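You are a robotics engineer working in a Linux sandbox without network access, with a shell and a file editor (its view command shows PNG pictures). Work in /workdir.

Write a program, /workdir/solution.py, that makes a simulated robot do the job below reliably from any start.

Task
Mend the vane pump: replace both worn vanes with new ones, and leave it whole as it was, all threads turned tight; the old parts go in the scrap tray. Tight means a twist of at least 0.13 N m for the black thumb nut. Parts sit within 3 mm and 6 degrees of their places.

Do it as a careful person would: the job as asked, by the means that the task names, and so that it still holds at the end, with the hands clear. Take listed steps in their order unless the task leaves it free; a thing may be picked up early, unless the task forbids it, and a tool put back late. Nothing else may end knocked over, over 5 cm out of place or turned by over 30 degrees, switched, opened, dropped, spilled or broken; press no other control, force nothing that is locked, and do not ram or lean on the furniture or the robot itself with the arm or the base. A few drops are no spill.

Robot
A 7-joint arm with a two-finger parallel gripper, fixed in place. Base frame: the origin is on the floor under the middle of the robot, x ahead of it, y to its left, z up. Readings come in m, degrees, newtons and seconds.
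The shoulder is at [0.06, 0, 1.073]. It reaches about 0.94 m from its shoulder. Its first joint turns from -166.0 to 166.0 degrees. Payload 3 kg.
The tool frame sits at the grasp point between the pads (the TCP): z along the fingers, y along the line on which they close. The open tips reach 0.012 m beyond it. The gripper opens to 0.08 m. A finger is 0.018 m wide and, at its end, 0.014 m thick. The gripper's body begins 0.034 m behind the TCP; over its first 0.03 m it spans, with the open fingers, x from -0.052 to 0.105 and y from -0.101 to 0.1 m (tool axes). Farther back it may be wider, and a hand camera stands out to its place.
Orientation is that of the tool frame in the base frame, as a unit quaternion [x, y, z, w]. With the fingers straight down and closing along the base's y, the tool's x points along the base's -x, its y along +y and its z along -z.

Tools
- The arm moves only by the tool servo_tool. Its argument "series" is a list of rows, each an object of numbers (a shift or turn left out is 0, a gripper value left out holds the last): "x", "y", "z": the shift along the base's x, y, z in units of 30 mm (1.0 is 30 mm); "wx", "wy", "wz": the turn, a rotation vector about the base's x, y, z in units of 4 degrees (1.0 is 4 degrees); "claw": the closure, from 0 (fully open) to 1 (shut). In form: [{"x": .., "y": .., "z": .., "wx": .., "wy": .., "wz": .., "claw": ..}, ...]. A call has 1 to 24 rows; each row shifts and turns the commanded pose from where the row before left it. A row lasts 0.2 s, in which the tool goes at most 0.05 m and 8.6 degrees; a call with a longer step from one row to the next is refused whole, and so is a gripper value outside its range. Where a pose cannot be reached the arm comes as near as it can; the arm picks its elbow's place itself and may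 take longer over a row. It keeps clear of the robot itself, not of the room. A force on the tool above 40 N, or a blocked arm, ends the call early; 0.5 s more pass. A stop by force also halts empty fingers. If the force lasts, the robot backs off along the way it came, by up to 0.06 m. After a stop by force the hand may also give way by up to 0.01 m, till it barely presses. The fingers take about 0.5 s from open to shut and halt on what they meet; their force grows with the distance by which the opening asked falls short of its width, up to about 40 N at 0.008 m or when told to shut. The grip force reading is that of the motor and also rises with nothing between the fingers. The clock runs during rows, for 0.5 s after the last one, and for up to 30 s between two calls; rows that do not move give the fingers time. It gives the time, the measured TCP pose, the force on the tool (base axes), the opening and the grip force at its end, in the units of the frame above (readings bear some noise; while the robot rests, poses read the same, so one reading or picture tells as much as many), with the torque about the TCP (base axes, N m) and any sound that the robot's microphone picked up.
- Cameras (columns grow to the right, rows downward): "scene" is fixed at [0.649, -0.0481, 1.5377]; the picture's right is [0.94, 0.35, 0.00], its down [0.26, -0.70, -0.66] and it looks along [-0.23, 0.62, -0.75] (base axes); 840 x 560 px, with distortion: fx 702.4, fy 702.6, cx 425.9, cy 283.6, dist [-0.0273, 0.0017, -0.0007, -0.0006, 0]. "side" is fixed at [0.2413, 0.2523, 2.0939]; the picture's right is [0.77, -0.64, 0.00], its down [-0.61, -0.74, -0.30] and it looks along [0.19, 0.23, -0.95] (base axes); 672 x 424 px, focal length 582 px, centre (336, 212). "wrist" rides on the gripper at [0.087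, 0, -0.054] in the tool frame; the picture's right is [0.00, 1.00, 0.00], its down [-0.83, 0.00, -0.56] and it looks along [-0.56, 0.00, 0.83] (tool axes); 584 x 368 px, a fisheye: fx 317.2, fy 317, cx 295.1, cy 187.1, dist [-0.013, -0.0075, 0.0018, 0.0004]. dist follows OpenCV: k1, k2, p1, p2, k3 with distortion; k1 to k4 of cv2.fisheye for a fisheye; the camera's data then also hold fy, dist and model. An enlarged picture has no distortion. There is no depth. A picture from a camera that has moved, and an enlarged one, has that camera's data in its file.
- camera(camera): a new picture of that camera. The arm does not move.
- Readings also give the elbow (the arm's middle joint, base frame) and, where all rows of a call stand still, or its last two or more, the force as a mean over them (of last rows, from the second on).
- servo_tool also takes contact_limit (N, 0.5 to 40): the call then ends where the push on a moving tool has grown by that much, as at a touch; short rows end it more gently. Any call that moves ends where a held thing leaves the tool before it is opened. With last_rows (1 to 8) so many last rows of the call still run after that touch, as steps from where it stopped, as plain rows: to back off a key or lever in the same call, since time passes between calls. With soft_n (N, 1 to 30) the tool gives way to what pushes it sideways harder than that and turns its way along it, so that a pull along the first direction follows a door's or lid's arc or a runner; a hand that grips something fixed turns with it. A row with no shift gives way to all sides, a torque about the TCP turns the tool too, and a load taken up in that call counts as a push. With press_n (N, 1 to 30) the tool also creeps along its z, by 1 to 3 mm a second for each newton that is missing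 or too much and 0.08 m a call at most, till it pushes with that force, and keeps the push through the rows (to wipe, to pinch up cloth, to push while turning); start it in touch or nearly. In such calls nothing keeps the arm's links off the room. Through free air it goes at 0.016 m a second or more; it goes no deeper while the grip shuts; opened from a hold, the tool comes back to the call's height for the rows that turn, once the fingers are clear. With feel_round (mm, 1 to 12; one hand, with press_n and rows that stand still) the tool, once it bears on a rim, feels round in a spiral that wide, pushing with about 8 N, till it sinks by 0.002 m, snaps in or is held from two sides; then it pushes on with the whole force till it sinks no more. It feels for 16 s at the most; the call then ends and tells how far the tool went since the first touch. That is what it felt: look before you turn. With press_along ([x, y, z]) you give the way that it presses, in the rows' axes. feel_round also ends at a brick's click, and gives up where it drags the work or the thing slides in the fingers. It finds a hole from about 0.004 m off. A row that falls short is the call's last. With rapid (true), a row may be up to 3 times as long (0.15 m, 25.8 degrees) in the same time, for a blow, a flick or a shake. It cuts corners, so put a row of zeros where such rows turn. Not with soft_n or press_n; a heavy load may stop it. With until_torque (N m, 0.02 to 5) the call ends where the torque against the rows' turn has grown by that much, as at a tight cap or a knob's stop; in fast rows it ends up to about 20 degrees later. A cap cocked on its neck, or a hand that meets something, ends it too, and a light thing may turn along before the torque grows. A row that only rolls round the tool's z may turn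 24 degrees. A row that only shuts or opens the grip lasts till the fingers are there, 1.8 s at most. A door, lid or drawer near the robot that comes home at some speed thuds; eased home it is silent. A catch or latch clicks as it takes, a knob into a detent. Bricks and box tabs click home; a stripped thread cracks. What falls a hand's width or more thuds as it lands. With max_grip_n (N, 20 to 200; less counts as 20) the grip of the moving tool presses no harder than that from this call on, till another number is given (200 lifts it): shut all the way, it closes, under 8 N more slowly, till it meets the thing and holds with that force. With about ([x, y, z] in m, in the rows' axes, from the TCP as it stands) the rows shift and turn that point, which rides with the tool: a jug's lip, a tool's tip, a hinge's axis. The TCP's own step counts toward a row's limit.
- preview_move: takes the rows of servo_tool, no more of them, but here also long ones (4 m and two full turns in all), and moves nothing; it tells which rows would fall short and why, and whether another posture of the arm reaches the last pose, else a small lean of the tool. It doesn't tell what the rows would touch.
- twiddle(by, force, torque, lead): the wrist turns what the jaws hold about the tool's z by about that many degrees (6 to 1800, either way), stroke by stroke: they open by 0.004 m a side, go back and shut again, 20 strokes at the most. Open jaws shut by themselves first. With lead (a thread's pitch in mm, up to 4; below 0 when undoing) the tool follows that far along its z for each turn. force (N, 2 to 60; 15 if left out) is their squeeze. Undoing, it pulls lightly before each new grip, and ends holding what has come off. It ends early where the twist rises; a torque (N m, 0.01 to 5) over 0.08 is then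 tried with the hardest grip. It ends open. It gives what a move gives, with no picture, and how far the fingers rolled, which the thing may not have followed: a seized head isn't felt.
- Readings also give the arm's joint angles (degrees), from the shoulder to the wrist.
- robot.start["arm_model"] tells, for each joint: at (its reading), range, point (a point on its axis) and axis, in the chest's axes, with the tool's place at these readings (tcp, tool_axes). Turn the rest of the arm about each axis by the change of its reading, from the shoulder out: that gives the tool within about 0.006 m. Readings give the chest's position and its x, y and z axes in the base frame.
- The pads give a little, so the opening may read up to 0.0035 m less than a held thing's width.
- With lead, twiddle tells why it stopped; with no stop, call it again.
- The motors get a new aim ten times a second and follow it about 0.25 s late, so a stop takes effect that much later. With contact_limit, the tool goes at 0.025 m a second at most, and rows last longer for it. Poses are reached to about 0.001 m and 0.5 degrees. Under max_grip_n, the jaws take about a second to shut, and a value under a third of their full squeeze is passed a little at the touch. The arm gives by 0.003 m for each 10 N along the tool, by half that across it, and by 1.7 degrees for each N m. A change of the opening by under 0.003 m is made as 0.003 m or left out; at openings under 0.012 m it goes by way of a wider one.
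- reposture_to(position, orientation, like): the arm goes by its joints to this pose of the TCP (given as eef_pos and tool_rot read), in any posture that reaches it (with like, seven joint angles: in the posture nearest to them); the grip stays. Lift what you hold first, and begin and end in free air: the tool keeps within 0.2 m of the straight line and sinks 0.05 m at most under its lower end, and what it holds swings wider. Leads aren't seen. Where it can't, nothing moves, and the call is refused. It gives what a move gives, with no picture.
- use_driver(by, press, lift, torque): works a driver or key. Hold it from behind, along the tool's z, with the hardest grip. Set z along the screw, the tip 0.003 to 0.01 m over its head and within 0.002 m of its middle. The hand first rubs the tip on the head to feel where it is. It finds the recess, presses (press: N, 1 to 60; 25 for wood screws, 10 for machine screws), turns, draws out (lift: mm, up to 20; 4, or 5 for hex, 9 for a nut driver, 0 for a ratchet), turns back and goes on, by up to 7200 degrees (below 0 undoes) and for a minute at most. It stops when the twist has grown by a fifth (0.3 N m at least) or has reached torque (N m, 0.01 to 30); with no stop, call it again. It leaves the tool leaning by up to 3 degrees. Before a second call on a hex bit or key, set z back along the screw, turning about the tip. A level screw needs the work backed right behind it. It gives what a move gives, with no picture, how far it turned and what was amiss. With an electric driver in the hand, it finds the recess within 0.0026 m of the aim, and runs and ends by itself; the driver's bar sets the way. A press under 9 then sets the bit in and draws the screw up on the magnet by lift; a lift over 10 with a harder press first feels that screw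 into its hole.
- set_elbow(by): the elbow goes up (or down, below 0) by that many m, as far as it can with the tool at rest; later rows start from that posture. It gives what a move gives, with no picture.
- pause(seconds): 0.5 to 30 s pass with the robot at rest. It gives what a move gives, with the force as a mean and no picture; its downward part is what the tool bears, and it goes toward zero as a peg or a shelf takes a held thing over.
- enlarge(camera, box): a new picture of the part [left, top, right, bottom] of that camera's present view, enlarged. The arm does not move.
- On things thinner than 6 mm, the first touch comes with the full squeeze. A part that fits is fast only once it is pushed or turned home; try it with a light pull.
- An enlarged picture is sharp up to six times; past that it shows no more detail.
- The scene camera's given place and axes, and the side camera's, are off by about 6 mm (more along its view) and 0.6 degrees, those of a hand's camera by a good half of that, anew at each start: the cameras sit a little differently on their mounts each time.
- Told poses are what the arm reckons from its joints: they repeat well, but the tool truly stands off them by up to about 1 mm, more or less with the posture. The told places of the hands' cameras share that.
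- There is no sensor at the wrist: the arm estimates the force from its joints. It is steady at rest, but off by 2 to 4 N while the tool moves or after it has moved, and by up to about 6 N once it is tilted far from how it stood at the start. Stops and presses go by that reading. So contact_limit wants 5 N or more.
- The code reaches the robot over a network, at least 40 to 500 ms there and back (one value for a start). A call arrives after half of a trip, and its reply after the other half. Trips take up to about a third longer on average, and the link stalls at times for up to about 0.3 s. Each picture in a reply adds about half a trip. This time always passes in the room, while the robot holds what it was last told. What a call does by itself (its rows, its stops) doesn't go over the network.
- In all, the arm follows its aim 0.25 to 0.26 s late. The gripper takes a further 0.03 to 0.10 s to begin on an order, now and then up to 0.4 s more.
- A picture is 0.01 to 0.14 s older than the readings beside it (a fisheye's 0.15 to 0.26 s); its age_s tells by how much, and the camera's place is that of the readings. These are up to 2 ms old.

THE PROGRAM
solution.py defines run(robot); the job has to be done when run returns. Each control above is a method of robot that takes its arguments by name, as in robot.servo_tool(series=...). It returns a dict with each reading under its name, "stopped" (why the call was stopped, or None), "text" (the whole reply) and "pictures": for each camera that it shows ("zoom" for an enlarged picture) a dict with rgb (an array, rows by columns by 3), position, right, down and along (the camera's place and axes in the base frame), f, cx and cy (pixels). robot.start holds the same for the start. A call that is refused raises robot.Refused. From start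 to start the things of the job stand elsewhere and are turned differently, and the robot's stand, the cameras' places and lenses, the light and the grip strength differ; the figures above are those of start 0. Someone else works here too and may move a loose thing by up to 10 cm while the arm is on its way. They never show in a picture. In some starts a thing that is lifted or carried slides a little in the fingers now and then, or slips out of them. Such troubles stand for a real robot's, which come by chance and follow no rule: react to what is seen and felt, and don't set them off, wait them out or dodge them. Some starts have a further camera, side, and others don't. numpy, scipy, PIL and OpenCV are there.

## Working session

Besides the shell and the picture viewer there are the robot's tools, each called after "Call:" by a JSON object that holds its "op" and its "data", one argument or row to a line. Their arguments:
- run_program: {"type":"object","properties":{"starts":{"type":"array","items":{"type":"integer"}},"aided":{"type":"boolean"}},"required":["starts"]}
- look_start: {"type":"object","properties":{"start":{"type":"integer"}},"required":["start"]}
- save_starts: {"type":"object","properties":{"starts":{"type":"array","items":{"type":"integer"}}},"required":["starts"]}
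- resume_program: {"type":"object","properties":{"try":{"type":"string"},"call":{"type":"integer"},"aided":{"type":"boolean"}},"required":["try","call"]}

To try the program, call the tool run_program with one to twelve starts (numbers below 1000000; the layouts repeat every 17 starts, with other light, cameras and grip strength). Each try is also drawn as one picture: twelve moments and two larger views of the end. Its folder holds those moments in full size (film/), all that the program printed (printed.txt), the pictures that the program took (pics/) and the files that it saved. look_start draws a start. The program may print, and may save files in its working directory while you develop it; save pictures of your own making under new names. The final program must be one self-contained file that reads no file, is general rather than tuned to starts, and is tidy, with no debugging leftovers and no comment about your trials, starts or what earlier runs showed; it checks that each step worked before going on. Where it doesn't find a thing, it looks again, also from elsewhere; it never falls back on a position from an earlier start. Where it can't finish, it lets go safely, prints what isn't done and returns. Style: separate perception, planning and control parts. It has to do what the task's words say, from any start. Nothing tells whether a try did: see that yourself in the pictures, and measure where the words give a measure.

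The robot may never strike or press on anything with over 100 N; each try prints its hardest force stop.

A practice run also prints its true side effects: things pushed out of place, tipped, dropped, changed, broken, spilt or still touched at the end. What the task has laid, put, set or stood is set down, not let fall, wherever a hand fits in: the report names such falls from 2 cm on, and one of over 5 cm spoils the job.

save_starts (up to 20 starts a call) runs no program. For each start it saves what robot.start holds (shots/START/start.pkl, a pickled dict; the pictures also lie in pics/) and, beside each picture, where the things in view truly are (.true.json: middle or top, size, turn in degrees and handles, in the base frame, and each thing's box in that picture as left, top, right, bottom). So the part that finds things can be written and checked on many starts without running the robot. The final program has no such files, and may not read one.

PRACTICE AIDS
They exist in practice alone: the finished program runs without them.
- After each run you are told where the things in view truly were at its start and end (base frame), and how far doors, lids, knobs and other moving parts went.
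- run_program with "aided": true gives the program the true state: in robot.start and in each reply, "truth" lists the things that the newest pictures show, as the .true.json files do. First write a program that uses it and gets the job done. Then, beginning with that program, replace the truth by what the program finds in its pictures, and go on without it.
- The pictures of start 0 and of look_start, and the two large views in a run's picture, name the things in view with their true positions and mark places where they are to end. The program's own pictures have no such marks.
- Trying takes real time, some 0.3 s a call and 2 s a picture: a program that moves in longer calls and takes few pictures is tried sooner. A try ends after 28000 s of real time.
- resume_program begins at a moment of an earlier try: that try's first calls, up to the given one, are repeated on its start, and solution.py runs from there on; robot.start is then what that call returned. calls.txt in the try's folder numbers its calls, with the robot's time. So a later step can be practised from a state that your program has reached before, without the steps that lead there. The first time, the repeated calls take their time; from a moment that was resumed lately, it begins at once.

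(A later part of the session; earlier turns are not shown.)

```bash
cd /workdir && cat src/50_planning* src/40_bench*
```

```text
# ======================================================================================
# Planning: where the hand goes to look, to take a thing and to put it down
# ======================================================================================

Posture = namedtuple("Posture", "wrist reach twist bend roll")
Grasp = namedtuple("Grasp", "tool hold width opening back cost fitting")

ROLL_MIDDLE, MOST_LEAN = -45.0, 63.0
TRAVEL_MARGIN, TRAVEL_FLOOR = 9.0, 32.0
HALF_TURN = flat(0, 0, 0, 180)
HAND_SWEEP = np.vstack([HAND_BODY] + [both_fingers(gap)[::2] for gap in (0, 27, 54, FULL_OPENING)])


def angle_about(axis, a, b):
    return float(np.degrees(np.arctan2(axis @ np.cross(a, b), a @ b)))


def tool_rotation(up, yaw):
    """The tool's axes when its direction up points upwards and its x axis is turned towards yaw."""
    down = fingers_down((0, 0, 0), 0)[:3, :3]
    return turn(Z, yaw) @ swing(down @ up, Z) @ down


def pitched(degrees):
    """What is upwards, in the tool frame, when the hand leans so that its camera rises by that angle."""
    return turn(Y, -degrees) @ -Z


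def short(have, want):
    return np.maximum(want - have, 0.0)


def backed_off(tool, distance):
    return tool @ pose(-Z * distance)


class Planner:
    """Chooses poses that the arm reaches with ease and at which the hand is clear of the bench's things."""

    UPPER_ARM, FOREARM, FOREARM_KINK, HAND_LENGTH, WRIST_OFFSET = 326.6, 392.8, 12.1, 207.0, 88.0

    def __init__(self, bench, shoulder):
        self.bench, self.shoulder = bench, shoulder

    def posture(self, tool):
        """The wrist's place, its distance from the shoulder and its three joint angles, with the elbow up."""
        along = tool[:3, 2]
        flange = place(tool) - self.HAND_LENGTH * along
        forearm = unit(flange - self.shoulder)
        for _ in range(3):
            inwards = unit(along * (forearm @ along) - forearm)
            wrist = flange + self.WRIST_OFFSET * inwards
            line = wrist - self.shoulder
            reach = np.linalg.norm(line)
            cosine = (self.FOREARM ** 2 + reach ** 2 - self.UPPER_ARM ** 2) / (2 * self.FOREARM * reach)
            hinge = unit(np.cross(Z, line))
            forearm = turn(hinge, np.degrees(np.arccos(min(cosine, 1.0))) + self.FOREARM_KINK) @ unit(line)
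        roll = ROLL_MIDDLE + wrap(angle_about(along, inwards, tool[:3, 0]) - ROLL_MIDDLE)
        return Posture(wrist, reach, angle_about(forearm, hinge, unit(np.cross(forearm, along))),
                       angle_between(forearm, along), roll)

    def strain(self, tool):
        """How awkward a pose is for the arm; infinite where it is out of reach."""
        posture = self.posture(tool)
        excess = np.array([(posture.reach - 650) / 58, (abs(posture.twist) - 60) / 50, (28 - posture.bend) / 20,
                           (abs(posture.roll - ROLL_MIDDLE) - 100) / 52])
        return np.inf if excess.max() > 1 else float(np.sum(np.maximum(excess, 0) ** 2))

    def effort(self, tool):
        """The same for a pose near the bench, where a leaning hand counts against it."""
        lean = angle_between(tool[:3, 2], -Z)
        return self.strain(tool) + lean / 100 + (lean / 60) ** 4 if lean < MOST_LEAN else np.inf

    def yaw_for_roll(self, position, roll):
        return heading(position - self.shoulder) + 180.0 - roll

    def lift_needed(self, relief, tool, gap):
        """How far the hand would have to rise to stand just clear."""
        body = np.vstack([apply(tool, HAND_BODY), self.posture(tool).wrist + WRIST_BALL])
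        return max(relief.depth(apply(tool, both_fingers(gap))) + 0.7, relief.depth(body, grown=True) + 1.5)

    @staticmethod
    def raised(relief, tool, load=NO_POINTS, margin=TRAVEL_MARGIN):
        """The pose, raised as far as it takes for the hand, however far open, and its load to move about freely."""
        points = apply(tool, np.vstack([HAND_SWEEP, load]))
        return shifted(tool, Z * max(0.0, relief.depth(points, grown=True) + margin, TRAVEL_FLOOR - points[:, 2].min()))

    def route(self, relief, start, target, load):
        """Poses that lead from start to target over all that stands between, no higher than needed."""
        ends = []
        for tool in (start, target):
            lean = Rotation.from_matrix(swing(-Z, tool[:3, 2]))
            yaw = heading(lean.inv().apply(tool[:3, 0]))
            yaw += 360.0 * round((self.yaw_for_roll(place(tool), self.posture(tool).roll) - yaw) / 360.0)
            ends.append(np.array([*place(tool), *lean.as_rotvec(degrees=True), yaw]))
        middle = np.mean(ends, axis=0)
        if self.strain(self._waypoint(middle)) > 0.5:
            middle[3:6] = 0.0
        values = [ends[0]]
        for end in (middle, ends[1]):
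            change = end - values[-1]
            count = 2 + int(max(np.linalg.norm(change[:2]) / 25, np.linalg.norm(change[3:]) / 8))
            values += list(np.linspace(values[-1], end, count)[1:])
        poses = np.array([self.raised(relief, self._waypoint(v), load) for v in values])
        heights = np.pad(poses[:, 2, 3], 1)
        heights = np.max([heights[:-2], heights[1:-1], heights[2:]], axis=0)
        poses[:, 2, 3] = np.minimum(np.maximum.accumulate(heights), np.maximum.accumulate(heights[::-1])[::-1])
        return [poses[0], *poses, poses[-1], target]

    @staticmethod
    def _waypoint(values):
        """The pose of a position, a lean (as a rotation vector) and a yaw."""
        return nudge(values[:6]) @ fingers_down((0, 0, 0), values[6])

    def viewpoints(self, relief, start, target, distance, count, load):
        """Poses near the present one from which the hand camera sees the target from different sides."""
        options = []
        for yaw, pitch in product(range(0, 360, 20), (0, -15, 15, -30, 30)):
            tool = pose(rotation=tool_rotation(pitched(pitch), yaw))
            sight = tool[:3, :3] @ CAMERA_AXIS
            tool = shifted(tool, target - distance * sight - tool[:3, :3] @ CAMERA_PLACE)
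            strain = self.strain(tool)
            if np.isfinite(strain):
                rise = self.raised(relief, tool, load, 25.0)[2, 3] - tool[2, 3]
                hidden = relief.depth(target - np.arange(20.0, distance, 3.0)[:, None] * sight) > 0
                options.append((shifted(tool, Z * rise), sight, strain + abs(pitch) / 25 + rise / 15 + 3 * hidden))
        chosen = []
        while options and len(chosen) < count:
            roll = self.posture(chosen[-1] if chosen else start).roll
            tool, sight, _ = min(options, key=lambda o: o[2] + abs(self.posture(o[0]).roll - roll) / 90)
            chosen.append(tool)
            options = [option for option in options if angle_between(option[1], sight) > 35]
        return chosen

    def fitting_grasps(self, thing):
        """The grasps with which the thing can go straight to its place in the pump, best first."""
        frame, width = thing.kind.grip
        return self._grasps(thing, [(alike @ frame @ flip, width) for alike in thing.kind.alike
                                    for flip in (np.eye(4), HALF_TURN)], fitting=True)

    def any_grasps(self, thing, skew=0.0):
        """All the ways of picking the thing up as it lies, best first; closing jaws turn it by the skew."""
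        frames = {}
        for (point, axis, width), alike, degrees in product(thing.kind.pinches, thing.kind.alike, range(0, 360, 4)):
            for closing in (axis, -axis):
                along = turn(axis, degrees) @ np.roll(axis, 1)
                frame = alike @ pose(point - 3.0 * along, np.column_stack([np.cross(closing, along), closing, along]))
                frames[tuple(np.round(frame, 2).ravel() + 0.0)] = frame, width
        grasps = self._grasps(thing, frames.values(), False, skew) + ([] if skew else self.fitting_grasps(thing))
        return sorted(grasps, key=lambda grasp: grasp.cost)

    def grasp_choices(self, thing):
        """Lists of grasps, ever less neat."""
        if abs(thing.pose[2, 2]) > 0.99:
            yield self.fitting_grasps(thing)
        yield self.any_grasps(thing)
        for skew in (15.0, 30.0):
            yield self.any_grasps(thing, skew) + self.any_grasps(thing, -skew)

    def _grasps(self, thing, frames, fitting, skew=0.0):
        around, with_thing = self.bench.relief(thing), self.bench.relief()
        shape, grasps = thing.kind.shape, []
        for frame, width in frames:
            square = thing.pose @ frame
            tool = pose(place(square), turn(Z, skew) @ square[:3, :3])
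            cost = self.effort(tool) + (not fitting)
            for slack in (10.0, 5.0, 2.5) if np.isfinite(cost) else ():
                opening = min(width + 2 * slack + abs(skew) / 4, FULL_OPENING)
                lift = max(0.0, self.lift_needed(around, tool, opening))
                if lift > (2.5 if fitting else 14.0):
                    continue
                clear, hold = shifted(tool, Z * lift), inverse(shifted(square, Z * lift)) @ thing.pose
                area = min(np.sum(shape.distance(apply(inverse(hold), PAD + Y * side * (width / 2 - 0.7))) < 0)
                           for side in (-1, 1))
                hand = apply(inverse(thing.pose) @ clear, np.vstack([both_fingers(opening), HAND_BODY]))
                hand = hand[np.linalg.norm(hand, axis=1) < shape.radius + 2]
                if area < 6 or (shape.distance(hand) < 1.0).any():
                    continue
                back = next((distance for distance in (0.0, 10.0, 20.0, 35.0)
                             if self.lift_needed(with_thing, backed_off(clear, distance), opening) < 0.1), None)
                if back is not None:
                    lever = np.hypot(hold[0, 3], hold[1, 3]) * shape.radius / 1000
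                    cost += 2.5 / slack + 12.0 / area + lever
                    grasps.append(Grasp(clear, hold, width, opening, back, cost, fitting))
                    break
        return sorted(grasps, key=lambda grasp: grasp.cost)

    def to_seat(self, thing, seat):
        """The best grasp that takes the thing straight to its seat, and its pose there; None if there is none."""
        options = []
        for grasp, alike in product(self.fitting_grasps(thing), thing.kind.alike):
            tool = seat @ alike @ inverse(grasp.hold)
            outer = thing.kind.round or (place(tool) - place(seat))[0] * seat[0, 3] > -1
            if tool[2, 2] < -0.9 and outer:
                options.append((grasp.cost + self.strain(tool) + abs(heading(tool[:3, 0])) / 90, grasp, seat @ alike))
        cost, grasp, goal = min(options, key=lambda option: option[0], default=(np.inf, None, None))
        return (grasp, goal) if np.isfinite(cost) else None

    def mat_spots(self, thing):
        """Roomy places on the mat within easy reach and off the ways that the vanes take, with their costs."""
        free = self.bench.mat & (self.bench.relief(thing).close == 0)
        spots = Relief.grid(10).reshape(-1, 3)
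        room, to_edge = [cv2.distanceTransform(area.astype(np.uint8), cv2.DIST_L2, 5)[Relief.cells(spots)]
                         for area in (free, self.bench.mat)]
        room = room - max(thing.kind.shape.radius, thing.kind.grip[1] / 2 + 25)
        ways = np.vstack([np.linspace(np.zeros(3), place(other.pose), 20) for other in self.bench.others(thing)
                          if other.kind in (BASE, TRAY, RACK)])
        from_pump, from_robot, from_ways = [np.linalg.norm((spots[:, None] - points)[..., :2], axis=2).min(axis=1)
                                            for points in (0.0, self.shoulder, ways)]
        costs = (from_pump / 150 + short(from_pump, 170) / 10 + short(room, 15) / 10 + short(from_ways, 100) / 80
                 + short(to_edge, 130 if thing.kind.round else 70) / 50 + short(110, np.abs(from_robot - 600)) / 25)
        chosen = []
        for i in np.argsort(np.where(room > 3, costs, np.inf))[:min(np.sum(room > 3), 400)]:
            if all(np.linalg.norm(spots[i] - spot) > 30 for spot, _ in chosen):
                chosen.append((spots[i], costs[i]))
        return chosen[:30]

    @staticmethod
    def disc_spots(thing):
        """Raised places for a new vane, at which the hand can lean further than on the mat."""
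        places = [(0, -42), (0, 34), (25, 32), (-25, 32), (25, -38), (-25, -38)] if thing.kind is NEW_VANE else []
        return [(np.array([x, y, DISC_TOP]), 1.8) for x, y in places]

    @staticmethod
    def tray_spots(tray):
        return [(apply(tray.pose, (x, y, TRAY_FLOOR - 12)), np.hypot(abs(x) - 20, y) / 30)
                for x in (-35, -20, 0, 20, 35) for y in (-15, 0, 15)]

    def best_put(self, thing, options, spots, yaws=range(0, 360, 30)):
        """Of options (cost, grasp, upward direction in the tool frame), the cheapest that sets the thing on a spot.

        Gives the grasp and the tool's pose there, or None.
        """
        relief, best, best_cost = self.bench.relief(thing), None, np.inf
        for option_cost, grasp, up in sorted(options, key=lambda option: option[0]):
            if option_cost + min((cost for _, cost in spots), default=np.inf) >= best_cost:
                break
            load = apply(grasp.hold, thing.kind.shape.skin[::7])
            lowest = (apply(grasp.hold, thing.kind.shape.hull) @ up).min()
            sunk = lowest - (np.vstack([HAND_BODY, both_fingers(grasp.opening)]) @ up).min()
            possible = [(spot, cost) for spot, cost in spots if sunk < spot[2] + 1.5]
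            for yaw in yaws if possible and angle_between(up, -Z) < MOST_LEAN else ():
                rotation = tool_rotation(up, yaw)
                offset = (rotation @ place(grasp.hold)) * [1, 1, 0] + Z * lowest
                turn_cost = abs(wrap(yaw - heading(grasp.tool[:3, 0]))) / 180
                for spot, spot_cost in possible:
                    cost, tool = option_cost + turn_cost + spot_cost, pose(spot - offset, rotation)
                    if cost < best_cost:
                        cost += self.effort(tool)
                    if cost < best_cost and relief.depth(apply(tool, load), grown=True) < 1.0:
                        lift = max(0.0, self.lift_needed(relief, tool, grasp.opening))
                        if lift < 2.5 and cost + lift / 2 < best_cost:
                            best, best_cost = (grasp, tool), cost + lift / 2
        return best

    def to_upright(self, thing, grasps):
        """A grasp and a pose that leave the thing upright on the mat or, if it lies on its back, half way there."""
        options = []
        for grasp in grasps:
            top = max((grasp.hold[:3, :3] @ alike[:3, 2] for alike in thing.kind.alike), key=lambda v: -v[2])
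            tilt = angle_between(top, grasp.tool[2, :3])
            most = min(angle_between(top, -Z), max(thing.kind.steady, tilt - 70 if tilt > 120 else 0))
            options += [(grasp.cost + left / 12, grasp, turn(unit(np.cross(top, -Z)), left) @ top)
                        for left in np.arange(0.0, most + 0.01, 3.0)]
        return self.best_put(thing, options, self.mat_spots(thing) + self.disc_spots(thing))

    def to_elsewhere(self, thing, grasps):
        """A grasp and a pose that move the thing as it lies, if possible to where it can be stood up."""
        options = [(grasp.cost, grasp, grasp.tool[2, :3] if thing.is_level() else -Z) for grasp in grasps[:12]]
        spots, before = self.mat_spots(thing), thing.pose
        for spot, yaw in product(self.disc_spots(thing)[:2] + spots[:12:3], (0, 90, 45, 135)):
            plan = self.best_put(thing, options, [spot], (yaw, yaw + 180))
            if plan:
                thing.pose = plan[1] @ plan[0].hold
                hopeful = self.to_upright(thing, self.any_grasps(thing))
                thing.pose = before
                if hopeful:
                    return plan
        return self.best_put(thing, options, spots)

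    def to_mat(self, thing):
        """The best way of moving the thing to a free place, or None."""
        for grasps in self.grasp_choices(thing):
            plan = self.to_upright(thing, grasps)
            if not plan and not all(grasp.fitting for grasp in grasps):
                plan = self.to_elsewhere(thing, grasps)
            if plan:
                return plan
        return None

    def to_tray(self, thing, tray):
        """The best way of moving the thing into the tray, or None."""
        for grasps in self.grasp_choices(thing):
            narrow = [grasp._replace(opening=min(grasp.opening, grasp.width + 10)) for grasp in grasps]
            options = [(grasp.cost + abs(pitch) / 15, grasp, pitched(pitch))
                       for grasp in narrow for pitch in (0, -12, 12, -24, 24, 36)]
            plan = self.best_put(thing, options, self.tray_spots(tray))
            if plan:
                return plan
        return None


# ======================================================================================
# Perception, second part: what stands where on the bench
# ======================================================================================

class Thing:
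    """A thing on the bench: its pose (None while unknown) and whether that can be relied on without a look."""

    def __init__(self, kind, frame=None, sure=True):
        self.kind, self.pose, self.sure = kind, frame, sure and frame is not None

    def is_at(self, seat, shift=1.5, degrees=3.0):
        offset = np.abs(place(self.pose) - place(seat))
        return (offset < shift).all() and self.turned_from(seat) < degrees

    def is_level(self):
        return np.abs(self.pose[2, :3]).max() > 0.99

    def turned_from(self, seat):
        if self.kind.round:
            return angle_between(self.pose[:3, 2], seat[:3, 2])
        return min(np.linalg.norm(difference(self.pose @ alike, seat)[1]) for alike in self.kind.alike)


class Relief:
    """Heights over the bench, in cells of 1 mm: as they are, and with every thing grown by a margin."""

    CORNER, CELLS = np.array([-560.0, -400.0]), np.array([1120, 800])

    def __init__(self, heights):
        self.close = cv2.dilate(heights, np.ones((3, 3), np.uint8))
        self.grown = cv2.dilate(self.close, np.ones((13, 13), np.uint8))

    @classmethod
    def cells(cls, points):
        columns, rows = np.moveaxis(np.clip(points[..., :2] - cls.CORNER, 0, cls.CELLS - 1).astype(np.int32), -1, 0)
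        return rows, columns

    @classmethod
    def grid(cls, spacing):
        steps = [corner + np.arange(spacing / 2, count, spacing) for corner, count in zip(cls.CORNER, cls.CELLS)]
        return np.stack(np.meshgrid(*steps, [0.0]), -1)[:, :, 0]

    def depth(self, points, grown=False):
        """How far a set of points (or each of many sets) reaches into the relief."""
        return ((self.grown if grown else self.close)[self.cells(points)] - points[..., 2]).max(axis=-1)


class Bench:
    """The known things, the bare mat and what else stands around it."""

    LEAN, TALLEST = 0.45, 280.0

    def __init__(self):
        self.things = []
        self.mat = np.zeros(Relief.CELLS[::-1], bool)
        self.walls = np.zeros(Relief.CELLS[::-1], np.float32)

    def others(self, thing):
        return [other for other in self.things if other is not thing and other.pose is not None]

    def surface(self, without=None):
        return np.vstack([NO_POINTS] + [apply(t.pose, t.kind.shape.skin) for t in self.others(without)])

    def relief(self, without=None):
        heights, points = self.walls.copy(), self.surface(without)
        np.maximum.at(heights, Relief.cells(points), points[:, 2])
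        return Relief(heights)

    def is_on_another(self, thing):
        """Whether the thing stands on or over something else than the mat."""
        return self.relief(thing).close[Relief.cells(apply(thing.pose, thing.kind.shape.skin))].max() > 0

    def map_ground(self, views, shoulder):
        """Marks the bare mat; what hides the mat further from the robot counts as a wall that leans back."""
        spacing = 4
        grid = Relief.grid(spacing)
        mat, seen = np.zeros((2, *grid.shape[:2]), bool)
        for view in views:
            rows, columns, visible = view.visible(apply(inverse(view.frame), grid))
            seen |= visible
            mat |= visible & view.mask(MAT)[rows, columns]
        self.walls[:] = 0
        known = self.relief().grown[Relief.cells(grid)] > 0
        mat = cv2.morphologyEx(mat.astype(np.uint8), cv2.MORPH_OPEN, np.ones((3, 3), np.uint8))
        mat = cv2.morphologyEx(mat | known, cv2.MORPH_CLOSE, np.ones((7, 7), np.uint8))
        self.mat = cv2.resize(mat, Relief.CELLS, interpolation=cv2.INTER_NEAREST) > 0
        inwards = unit((shoulder - grid) * [1, 1, 0])
        on_the_way = np.array([self.mat[Relief.cells(grid + step * inwards)] for step in range(0, 400, spacing)])
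        heights = np.minimum(spacing * on_the_way.argmax(axis=0) / self.LEAN, self.TALLEST)
        near_seen = cv2.dilate((seen & (mat == 0)).astype(np.uint8), np.ones((15, 15), np.uint8))
        self.walls = cv2.resize((heights * near_seen).astype(np.float32), Relief.CELLS)

    def search(self, thing, views, centre, radius, count, extra=()):
        """The poses within radius of centre at which the views may show the thing, likeliest first."""
        kind, relief, random = thing.kind, self.relief(thing), np.random.default_rng(len(views) + int(radius))
        spots = centre + random.uniform(-radius, radius, (40000, 3))
        spots[:, 2] = relief.close[Relief.cells(spots)] * (random.random(len(spots)) < 0.7) + 10
        weights = self._evidence(kind, views, spots) * (self.walls[Relief.cells(spots)] < 60) + 1e-9
        guesses = self._resting(kind, spots[random.choice(len(spots), 50000, p=weights / weights.sum())], relief, random)
        guesses = np.concatenate([guesses, np.reshape(extra, (-1, 4, 4))])
        twins = [place(other.pose) for other in self.others(thing) if other.kind is kind]
        for twin in twins:
            guesses = guesses[np.linalg.norm(guesses[:, :3, 3] - twin, axis=1) > 12]
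        freedom = [1, 1, 1, 1, 1, 1] if kind.grip else [1, 1, 0, 0, 0, 1]
        found = [self.fit(kind, views, frame)
                 for frame in climb(kind, views, guesses, freedom, 3 * count, min(1.5 + radius / 30, 5.0))]
        found = [(frame, value) for frame, value in found if apply(frame, kind.shape.hull)[:, 2].min() > -3
                 and all(np.linalg.norm(place(frame) - twin) > 6 for twin in twins)]
        best = []
        for frame, value in sorted(found, key=lambda pair: -pair[1]):
            if all(np.linalg.norm(place(frame) - place(other)) > 15 for other, _ in best):
                best.append((frame, value))
        return best[:count]

    @staticmethod
    def _evidence(kind, views, spots):
        """How much of the kind's colour the views show around each spot."""
        total, seen = np.zeros((2, len(spots)))
        for view in views:
            points = apply(inverse(view.frame), spots)
            width = 1 + int(kind.shape.radius * view.f / np.median(np.abs(points[:, 2])))
            rows, columns, inside = view.pixels(points)
            share = cv2.blur(view.mask(kind.tint).astype(np.float32), (width, width))[rows, columns]
            total, seen = total + inside * np.log(np.clip(share, 0.002, 0.4)), seen + inside
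        return np.exp(total / np.maximum(seen, 1)) * (seen > 0)

    @staticmethod
    def _resting(kind, spots, relief, random):
        """A pose over each spot, in one of the ways that the kind may lie or lean there."""
        count = len(spots)
        loose = 1.0 if kind.grip else 0.0
        poses = np.array([pose(rotation=swing(up, Z)) for up in kind.ups])[random.integers(len(kind.ups), size=count)]
        tilts = random.normal(size=(count, 2)) * random.choice([0, 0, 12, 30], (count, 1)) * loose
        poses = jitter(poses, np.column_stack([spots, np.zeros((count, 2)), random.uniform(0, 360, count)]))
        poses = jitter(poses, np.column_stack([np.zeros((count, 3)), tilts, np.zeros(count)]))
        points = kind.shape.spread_points @ poses[:, :3, :3].transpose(0, 2, 1) + poses[:, None, :3, 3]
        on_mat, on_top = -points[..., 2].min(axis=1), relief.depth(points)
        poses[:, 2, 3] += on_mat + (on_top - on_mat) * np.minimum(random.uniform(0, 2, count), 1.0) * loose
        return poses

    @staticmethod
    def fit(kind, views, guess):
        """The best pose near a guess, level if the views allow it, and its score."""
        free = refine(kind, views, guess, [3, 3, 3, 6, 6, 8]) if kind.grip else guess
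        if kind.round:
            free = pose(place(free), turn(Z, heading(free[:3, 2])) @ turn(Y, angle_between(free[:3, 2], Z)))
        up = max((free[:3, :3] @ alike[:3, :3] @ up for alike in kind.alike for up in kind.ups), key=lambda v: v[2])
        level = refine(kind, views, pose(place(free), swing(up, Z) @ free[:3, :3]), [3, 3, 2, 0.01, 0.01, 6])
        if kind.round and abs(level[2, 2]) > 0.9:
            level = pose(place(level), swing(Z, Z * np.sign(level[2, 2])))
        free_score, level_score = score(kind, views, free), score(kind, views, level)
        if angle_between(up, Z) < 7 and level_score > free_score - 0.04:
            lowest = apply(level, kind.shape.hull)[:, 2].min()
            if -3.5 < lowest < 2.5:
                level = refine(kind, views, shifted(level, -lowest * Z), [2, 2, 0.01, 0.01, 0.01, 0.01], (1.5, 1, 0.7))
            return level, level_score
        return free, free_score
```

```bash
cd /workdir && cat dev/trace2.py; for s in 0 1 2 3 4 7 8 9; do echo "== $s"; grep -n -i -E "Trouble|passed its limit|crack|thud|Not done|takes|mended" runs/013_start$s/log.txt runs/013_start$s/printed.txt | cut -c1-220 | head -30; done
```

```text
# ---- development wrapper
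import pickle as _pk, os as _os, sys as _sys, time as _time, traceback as _tb, functools as _ft
_J = [None]
def _p(T):
    if T is None: return None
    return f"{np.round(place(T),1).tolist()} h={heading(T[:3,0]):.0f} z={np.round(T[:3,2],2).tolist()}"
class _Trace:
    def __init__(s, robot):
        s.r = robot; s.start = robot.start; s.Refused = robot.Refused; s.last = robot.start; s.n = 0; s.tag = ''; s.k = 0; s.truth = None
        _os.makedirs('shots', exist_ok=True)
    def __getattr__(s, name):
        def call(**kw):
            o = getattr(s.r, name)(**kw); s.n += 1; j = _J[0]
            if 'eef_pos' in o:
                s.last = o
                extra = [l for l in o['text'].split('\n') if not l.startswith(('t:','chest','elbow','eef','tool_rot','contact_f','mean f','ft_t','stops so','finger_gap','grasp_f','joint'))]
                opt = {k: v for k, v in kw.items() if k not in ('series', 'position', 'orientation', 'like')}
                T = inverse(j.arm.origin) @ pose(1e3*np.array(o['eef_pos']), Rotation.from_quat(o['tool_rot']).as_matrix())
                print(f"    #{s.n} {name[:6]}{len(kw.get('series',''))} t={o['t']} {_p(T)} F={o['contact_force']} T={o['ft_torque'][2]} gap={o['finger_gap']*1e3:.1f} q={[int(x) for x in o['joint angles']]}", opt or '', ' '.join(extra)[:200])
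            for cam, pic in o.get('pictures', {}).items():
                p = dict(pic); p['rgb'] = cv2.imencode('.png', p['rgb'])[1]
                if o.get('truth') is not None: s.truth = o['truth']
                _pk.dump(dict(name=s.tag, pic=p, tool=j.arm.tool, gap=j.arm.gap, origin=j.arm.origin, error=j.arm.camera_error, truth=o.get('truth'), call=s.n, shoulder=j.arm.shoulder,
                              things=[(t.kind.name, t.pose) for t in j.bench.things], held=j.thing and (j.thing.kind.name, j.grasp.hold)), open(f'shots/{s.k:03d}.pkl', 'wb'))
                print(f"    #{s.n} picture {s.k} {s.tag} {kw}"); s.k += 1
            return o
        return call
def _truth(kind, T):
    j = _J[0]; L = [t for t in (j.arm.robot.truth or []) if kind.name in t['name']]
    if not L or T is None: return ''
    P = [apply(inverse(j.arm.origin), 1e3*np.array(t.get('centre', t.get('top')))) for t in L]; i = int(np.argmin([np.linalg.norm(p - place(T)) for p in P]))
    return f"TRUE err {np.round(place(T)-P[i],1).tolist()} yaw {L[i]['yaw']-heading(j.arm.origin[:3,0]):.0f} tilt {L[i].get('tilt')}"
def _wrap(cls, name, before=None, after=None):
    f = getattr(cls, name)
    def g(s, *a, **k):
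        if before: before(s, *a, **k)
        t = _time.process_time(); r = f(s, *a, **k)
        if after: after(s, r, _time.process_time() - t, *a, **k)
        return r
    setattr(cls, name, g)
def _tag(s, t): s.arm.robot.tag = t
_wrap(Job, 'achieve', lambda s, n, *a: print(f" STEP {n} t={s.arm.reply['t']} #{s.arm.robot.n}"))
_wrap(Worker, 'find_pump', lambda s: _tag(s, 'pump'), lambda s, r, t: print('  ORIGIN', np.round(place(s.arm.origin) @ turn(Z, -45), 2), round(heading(s.arm.origin[:3, 0]), 2), 'camera', *difference(s.arm.camera_error, np.eye(4))))
_wrap(Worker, 'feel_baffle_height', None, lambda s, r, t: print('  EXCESS', r))
_wrap(Worker, 'survey', lambda s: _tag(s, 'survey'))
_wrap(Worker, 'locate', lambda s, th, *a: _tag(s, 'find ' + th.kind.name))
_wrap(Worker, 'inspect', lambda s, th, g: _tag(s, 'inspect ' + th.kind.name), lambda s, r, t, th, g: (print(f"  INSPECT {th.kind.name} {r[1]:.2f} {_p(r[0])} {_truth(th.kind, r[0])} cpu {t:.1f} pic {s.arm.robot.k-1}"), _tag(s, 'find ' + th.kind.name)))
_wrap(Bench, 'search', None, lambda s, r, t, th, v, c, rad, *a: print(f"  SEARCH {th.kind.name} r{rad} {[(np.round(place(f)).tolist(), round(x, 2)) for f, x in r]} cpu {t:.1f} pic {_J[0].arm.robot.k-1}"))
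_wrap(Worker, 'pick', lambda s, th, g: print(f"  PICK {th.kind.name} {_p(g.tool)} w={g.width} o={g.opening} back={g.back} cost={g.cost:.1f} fit={g.fitting}"))
_wrap(Worker, 'put', lambda s, T: print(f"  PUT {_p(T)} thing {_p(T @ s.grasp.hold)}"))
_wrap(Worker, 'release', lambda s: print(f"  RELEASE {_p(s.arm.tool @ s.grasp.hold)}"))
_wrap(Arm, 'feel_round', lambda s, *a: print(f"  FEEL from {_p(s.tool)}"), lambda s, r, t, *a: print(f"  FEEL to {_p(s.tool)}"))
for _n in ('to_mat', 'to_tray'): _wrap(Planner, _n, None, lambda s, r, t, *a, n=_n: t > 3 and print(f'  SLOW {n} {t:.1f}'))
def run(robot):
    np.set_printoptions(suppress=True, linewidth=200, precision=2)
    out = _sys.stdout; _sys.stdout = open('log.txt', 'w', buffering=1)
    try:
        _J[0] = j = Job(_Trace(robot)); globals().get('_main', Job.run)(j)
    except Exception: print('CRASH', _tb.format_exc().replace('\n', '\n ')); 
    finally:
        _sys.stdout.close(); _sys.stdout = out
        print(''.join([l[:110].rstrip() + '\n' for l in open('log.txt') if l[:1] not in ' #'][-3:]), end='')
== 0
runs/013_start0/log.txt:230:Trouble in the step 'put a worn vane in the scrap tray': the arm did not get there (out of reach).
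runs/013_start0/log.txt:233:Trouble in the step 'put a worn vane in the scrap tray': the arm did not get there (out of reach).
runs/013_start0/log.txt:236:Trouble in the step 'put a worn vane in the scrap tray': the arm did not get there (out of reach).
runs/013_start0/log.txt:451:A thumb nut takes 0.22 N m.
runs/013_start0/log.txt:531:A thumb nut takes 0.22 N m.
runs/013_start0/log.txt:556:Trouble in the step 'see that a worn vane is still in the scrap tray': the arm did not get there (out of reach).
runs/013_start0/log.txt:559:Trouble in the step 'see that a worn vane is still in the scrap tray': the arm did not get there (out of reach).
runs/013_start0/log.txt:562:Trouble in the step 'see that a worn vane is still in the scrap tray': the arm did not get there (out of reach).
runs/013_start0/log.txt:565:Trouble in the step 'see that a worn vane is still in the scrap tray': the arm did not get there (out of reach).
runs/013_start0/log.txt:568:Trouble in the step 'see that a worn vane is still in the scrap tray': the arm did not get there (out of reach).
runs/013_start0/log.txt:571:Trouble in the step 'see that a worn vane is still in the scrap tray': the arm did not get there (out of reach).
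runs/013_start0/log.txt:574:Trouble in the step 'see that a worn vane is still in the scrap tray': the arm did not get there (out of reach).
runs/013_start0/log.txt:577:Trouble in the step 'see that a worn vane is still in the scrap tray': the arm did not get there (out of reach).
runs/013_start0/log.txt:580:Trouble in the step 'see that a worn vane is still in the scrap tray': the arm did not get there (out of reach).
runs/013_start0/log.txt:583:Trouble in the step 'see that a worn vane is still in the scrap tray': the arm did not get there (out of reach).
runs/013_start0/log.txt:586:Trouble in the step 'see that a worn vane is still in the scrap tray': the arm did not get there (out of reach).
runs/013_start0/log.txt:589:Trouble in the step 'see that a worn vane is still in the scrap tray': the arm did not get there (out of reach).
runs/013_start0/log.txt:593:Not done: see that a worn vane is still in the scrap tray; see that the pump is whole.
runs/013_start0/printed.txt:1:Trouble in the step 'see that a worn vane is still in the scrap tray': the arm did not get there (out of reach
runs/013_start0/printed.txt:3:Not done: see that a worn vane is still in the scrap tray; see that the pump is whole.
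== 1
runs/013_start1/log.txt:137:    #114 servo_6 t=354.0 [-115.5, -135.4, 14.0] h=0 z=[0.0, -0.0, -1.0] F=[-1.5, 0.9, -2.1] T=0.1 gap=45.2 q=[37, 34, 20, 128, -31, 22, -50] {'contact_limit': 6} stopped in row 5: the force on
runs/013_start1/log.txt:149:Trouble in the step 'take the end cover off': it slipped out of the fingers.
runs/013_start1/log.txt:451:A thumb nut takes 0.24 N m.
runs/013_start1/log.txt:533:A thumb nut takes 0.13 N m.
runs/013_start1/log.txt:577:A thumb nut takes 0.21 N m.
runs/013_start1/log.txt:616:The pump is mended.
runs/013_start1/printed.txt:1:A thumb nut takes 0.13 N m.
runs/013_start1/printed.txt:2:A thumb nut takes 0.21 N m.
runs/013_start1/printed.txt:3:The pump is mended.
== 2
runs/013_start2/log.txt:469:A thumb nut takes 0.11 N m.
runs/013_start2/log.txt:511:A thumb nut takes 0.20 N m.
runs/013_start2/log.txt:594:A thumb nut takes 0.25 N m.
runs/013_start2/log.txt:633:The pump is mended.
runs/013_start2/printed.txt:1:A thumb nut takes 0.20 N m.
runs/013_start2/printed.txt:2:A thumb nut takes 0.25 N m.
runs/013_start2/printed.txt:3:The pump is mended.
== 3
runs/013_start3/log.txt:467:A thumb nut takes 0.17 N m.
runs/013_start3/log.txt:549:A thumb nut takes 0.24 N m.
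runs/013_start3/log.txt:586:The pump is mended.
runs/013_start3/printed.txt:1:A thumb nut takes 0.17 N m.
runs/013_start3/printed.txt:2:A thumb nut takes 0.24 N m.
runs/013_start3/printed.txt:3:The pump is mended.
== 4
runs/013_start4/log.txt:159:Trouble in the step 'take the end cover off': it slipped out of the fingers.
runs/013_start4/log.txt:180:Trouble in the step 'take the stator ring off': it slipped out of the fingers.
runs/013_start4/log.txt:338:Trouble in the step 'put the stator ring back': it slipped out of the fingers.
runs/013_start4/log.txt:517:A thumb nut takes 0.19 N m.
runs/013_start4/log.txt:601:A thumb nut takes 0.13 N m.
runs/013_start4/log.txt:651:A thumb nut takes 0.15 N m.
runs/013_start4/log.txt:695:A thumb nut takes 0.20 N m.
runs/013_start4/log.txt:730:The pump is mended.
runs/013_start4/printed.txt:1:A thumb nut takes 0.15 N m.
runs/013_start4/printed.txt:2:A thumb nut takes 0.20 N m.
runs/013_start4/printed.txt:3:The pump is mended.
== 7
runs/013_start7/log.txt:306:Trouble in the step 'put a new vane in the rotor': it slipped out of the fingers.
runs/013_start7/log.txt:459:Trouble in the step 'put the end cover back': it slipped out of the fingers.
runs/013_start7/log.txt:597:A thumb nut takes 0.26 N m.
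runs/013_start7/log.txt:684:A thumb nut takes 0.26 N m.
runs/013_start7/log.txt:719:The pump is mended.
runs/013_start7/printed.txt:1:A thumb nut takes 0.26 N m.
runs/013_start7/printed.txt:2:A thumb nut takes 0.26 N m.
runs/013_start7/printed.txt:3:The pump is mended.
== 8
runs/013_start8/log.txt:466:A thumb nut takes 0.19 N m.
runs/013_start8/log.txt:554:A thumb nut takes 0.20 N m.
runs/013_start8/log.txt:591:The pump is mended.
runs/013_start8/printed.txt:1:A thumb nut takes 0.19 N m.
runs/013_start8/printed.txt:2:A thumb nut takes 0.20 N m.
runs/013_start8/printed.txt:3:The pump is mended.
== 9
runs/013_start9/log.txt:89:Trouble in the step 'find the scrap tray and the new vanes': the scrap tray is not to be seen.
runs/013_start9/log.txt:160:Trouble in the step 'find the scrap tray and the new vanes': the scrap tray is not to be seen.
runs/013_start9/log.txt:233:Trouble in the step 'find the scrap tray and the new vanes': the scrap tray is not to be seen.
runs/013_start9/log.txt:669:A thumb nut takes 0.20 N m.
runs/013_start9/log.txt:752:A thumb nut takes 0.20 N m.
runs/013_start9/log.txt:787:The pump is mended.
runs/013_start9/printed.txt:1:A thumb nut takes 0.20 N m.
runs/013_start9/printed.txt:2:A thumb nut takes 0.20 N m.
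runs/013_start9/printed.txt:3:The pump is mended.
```

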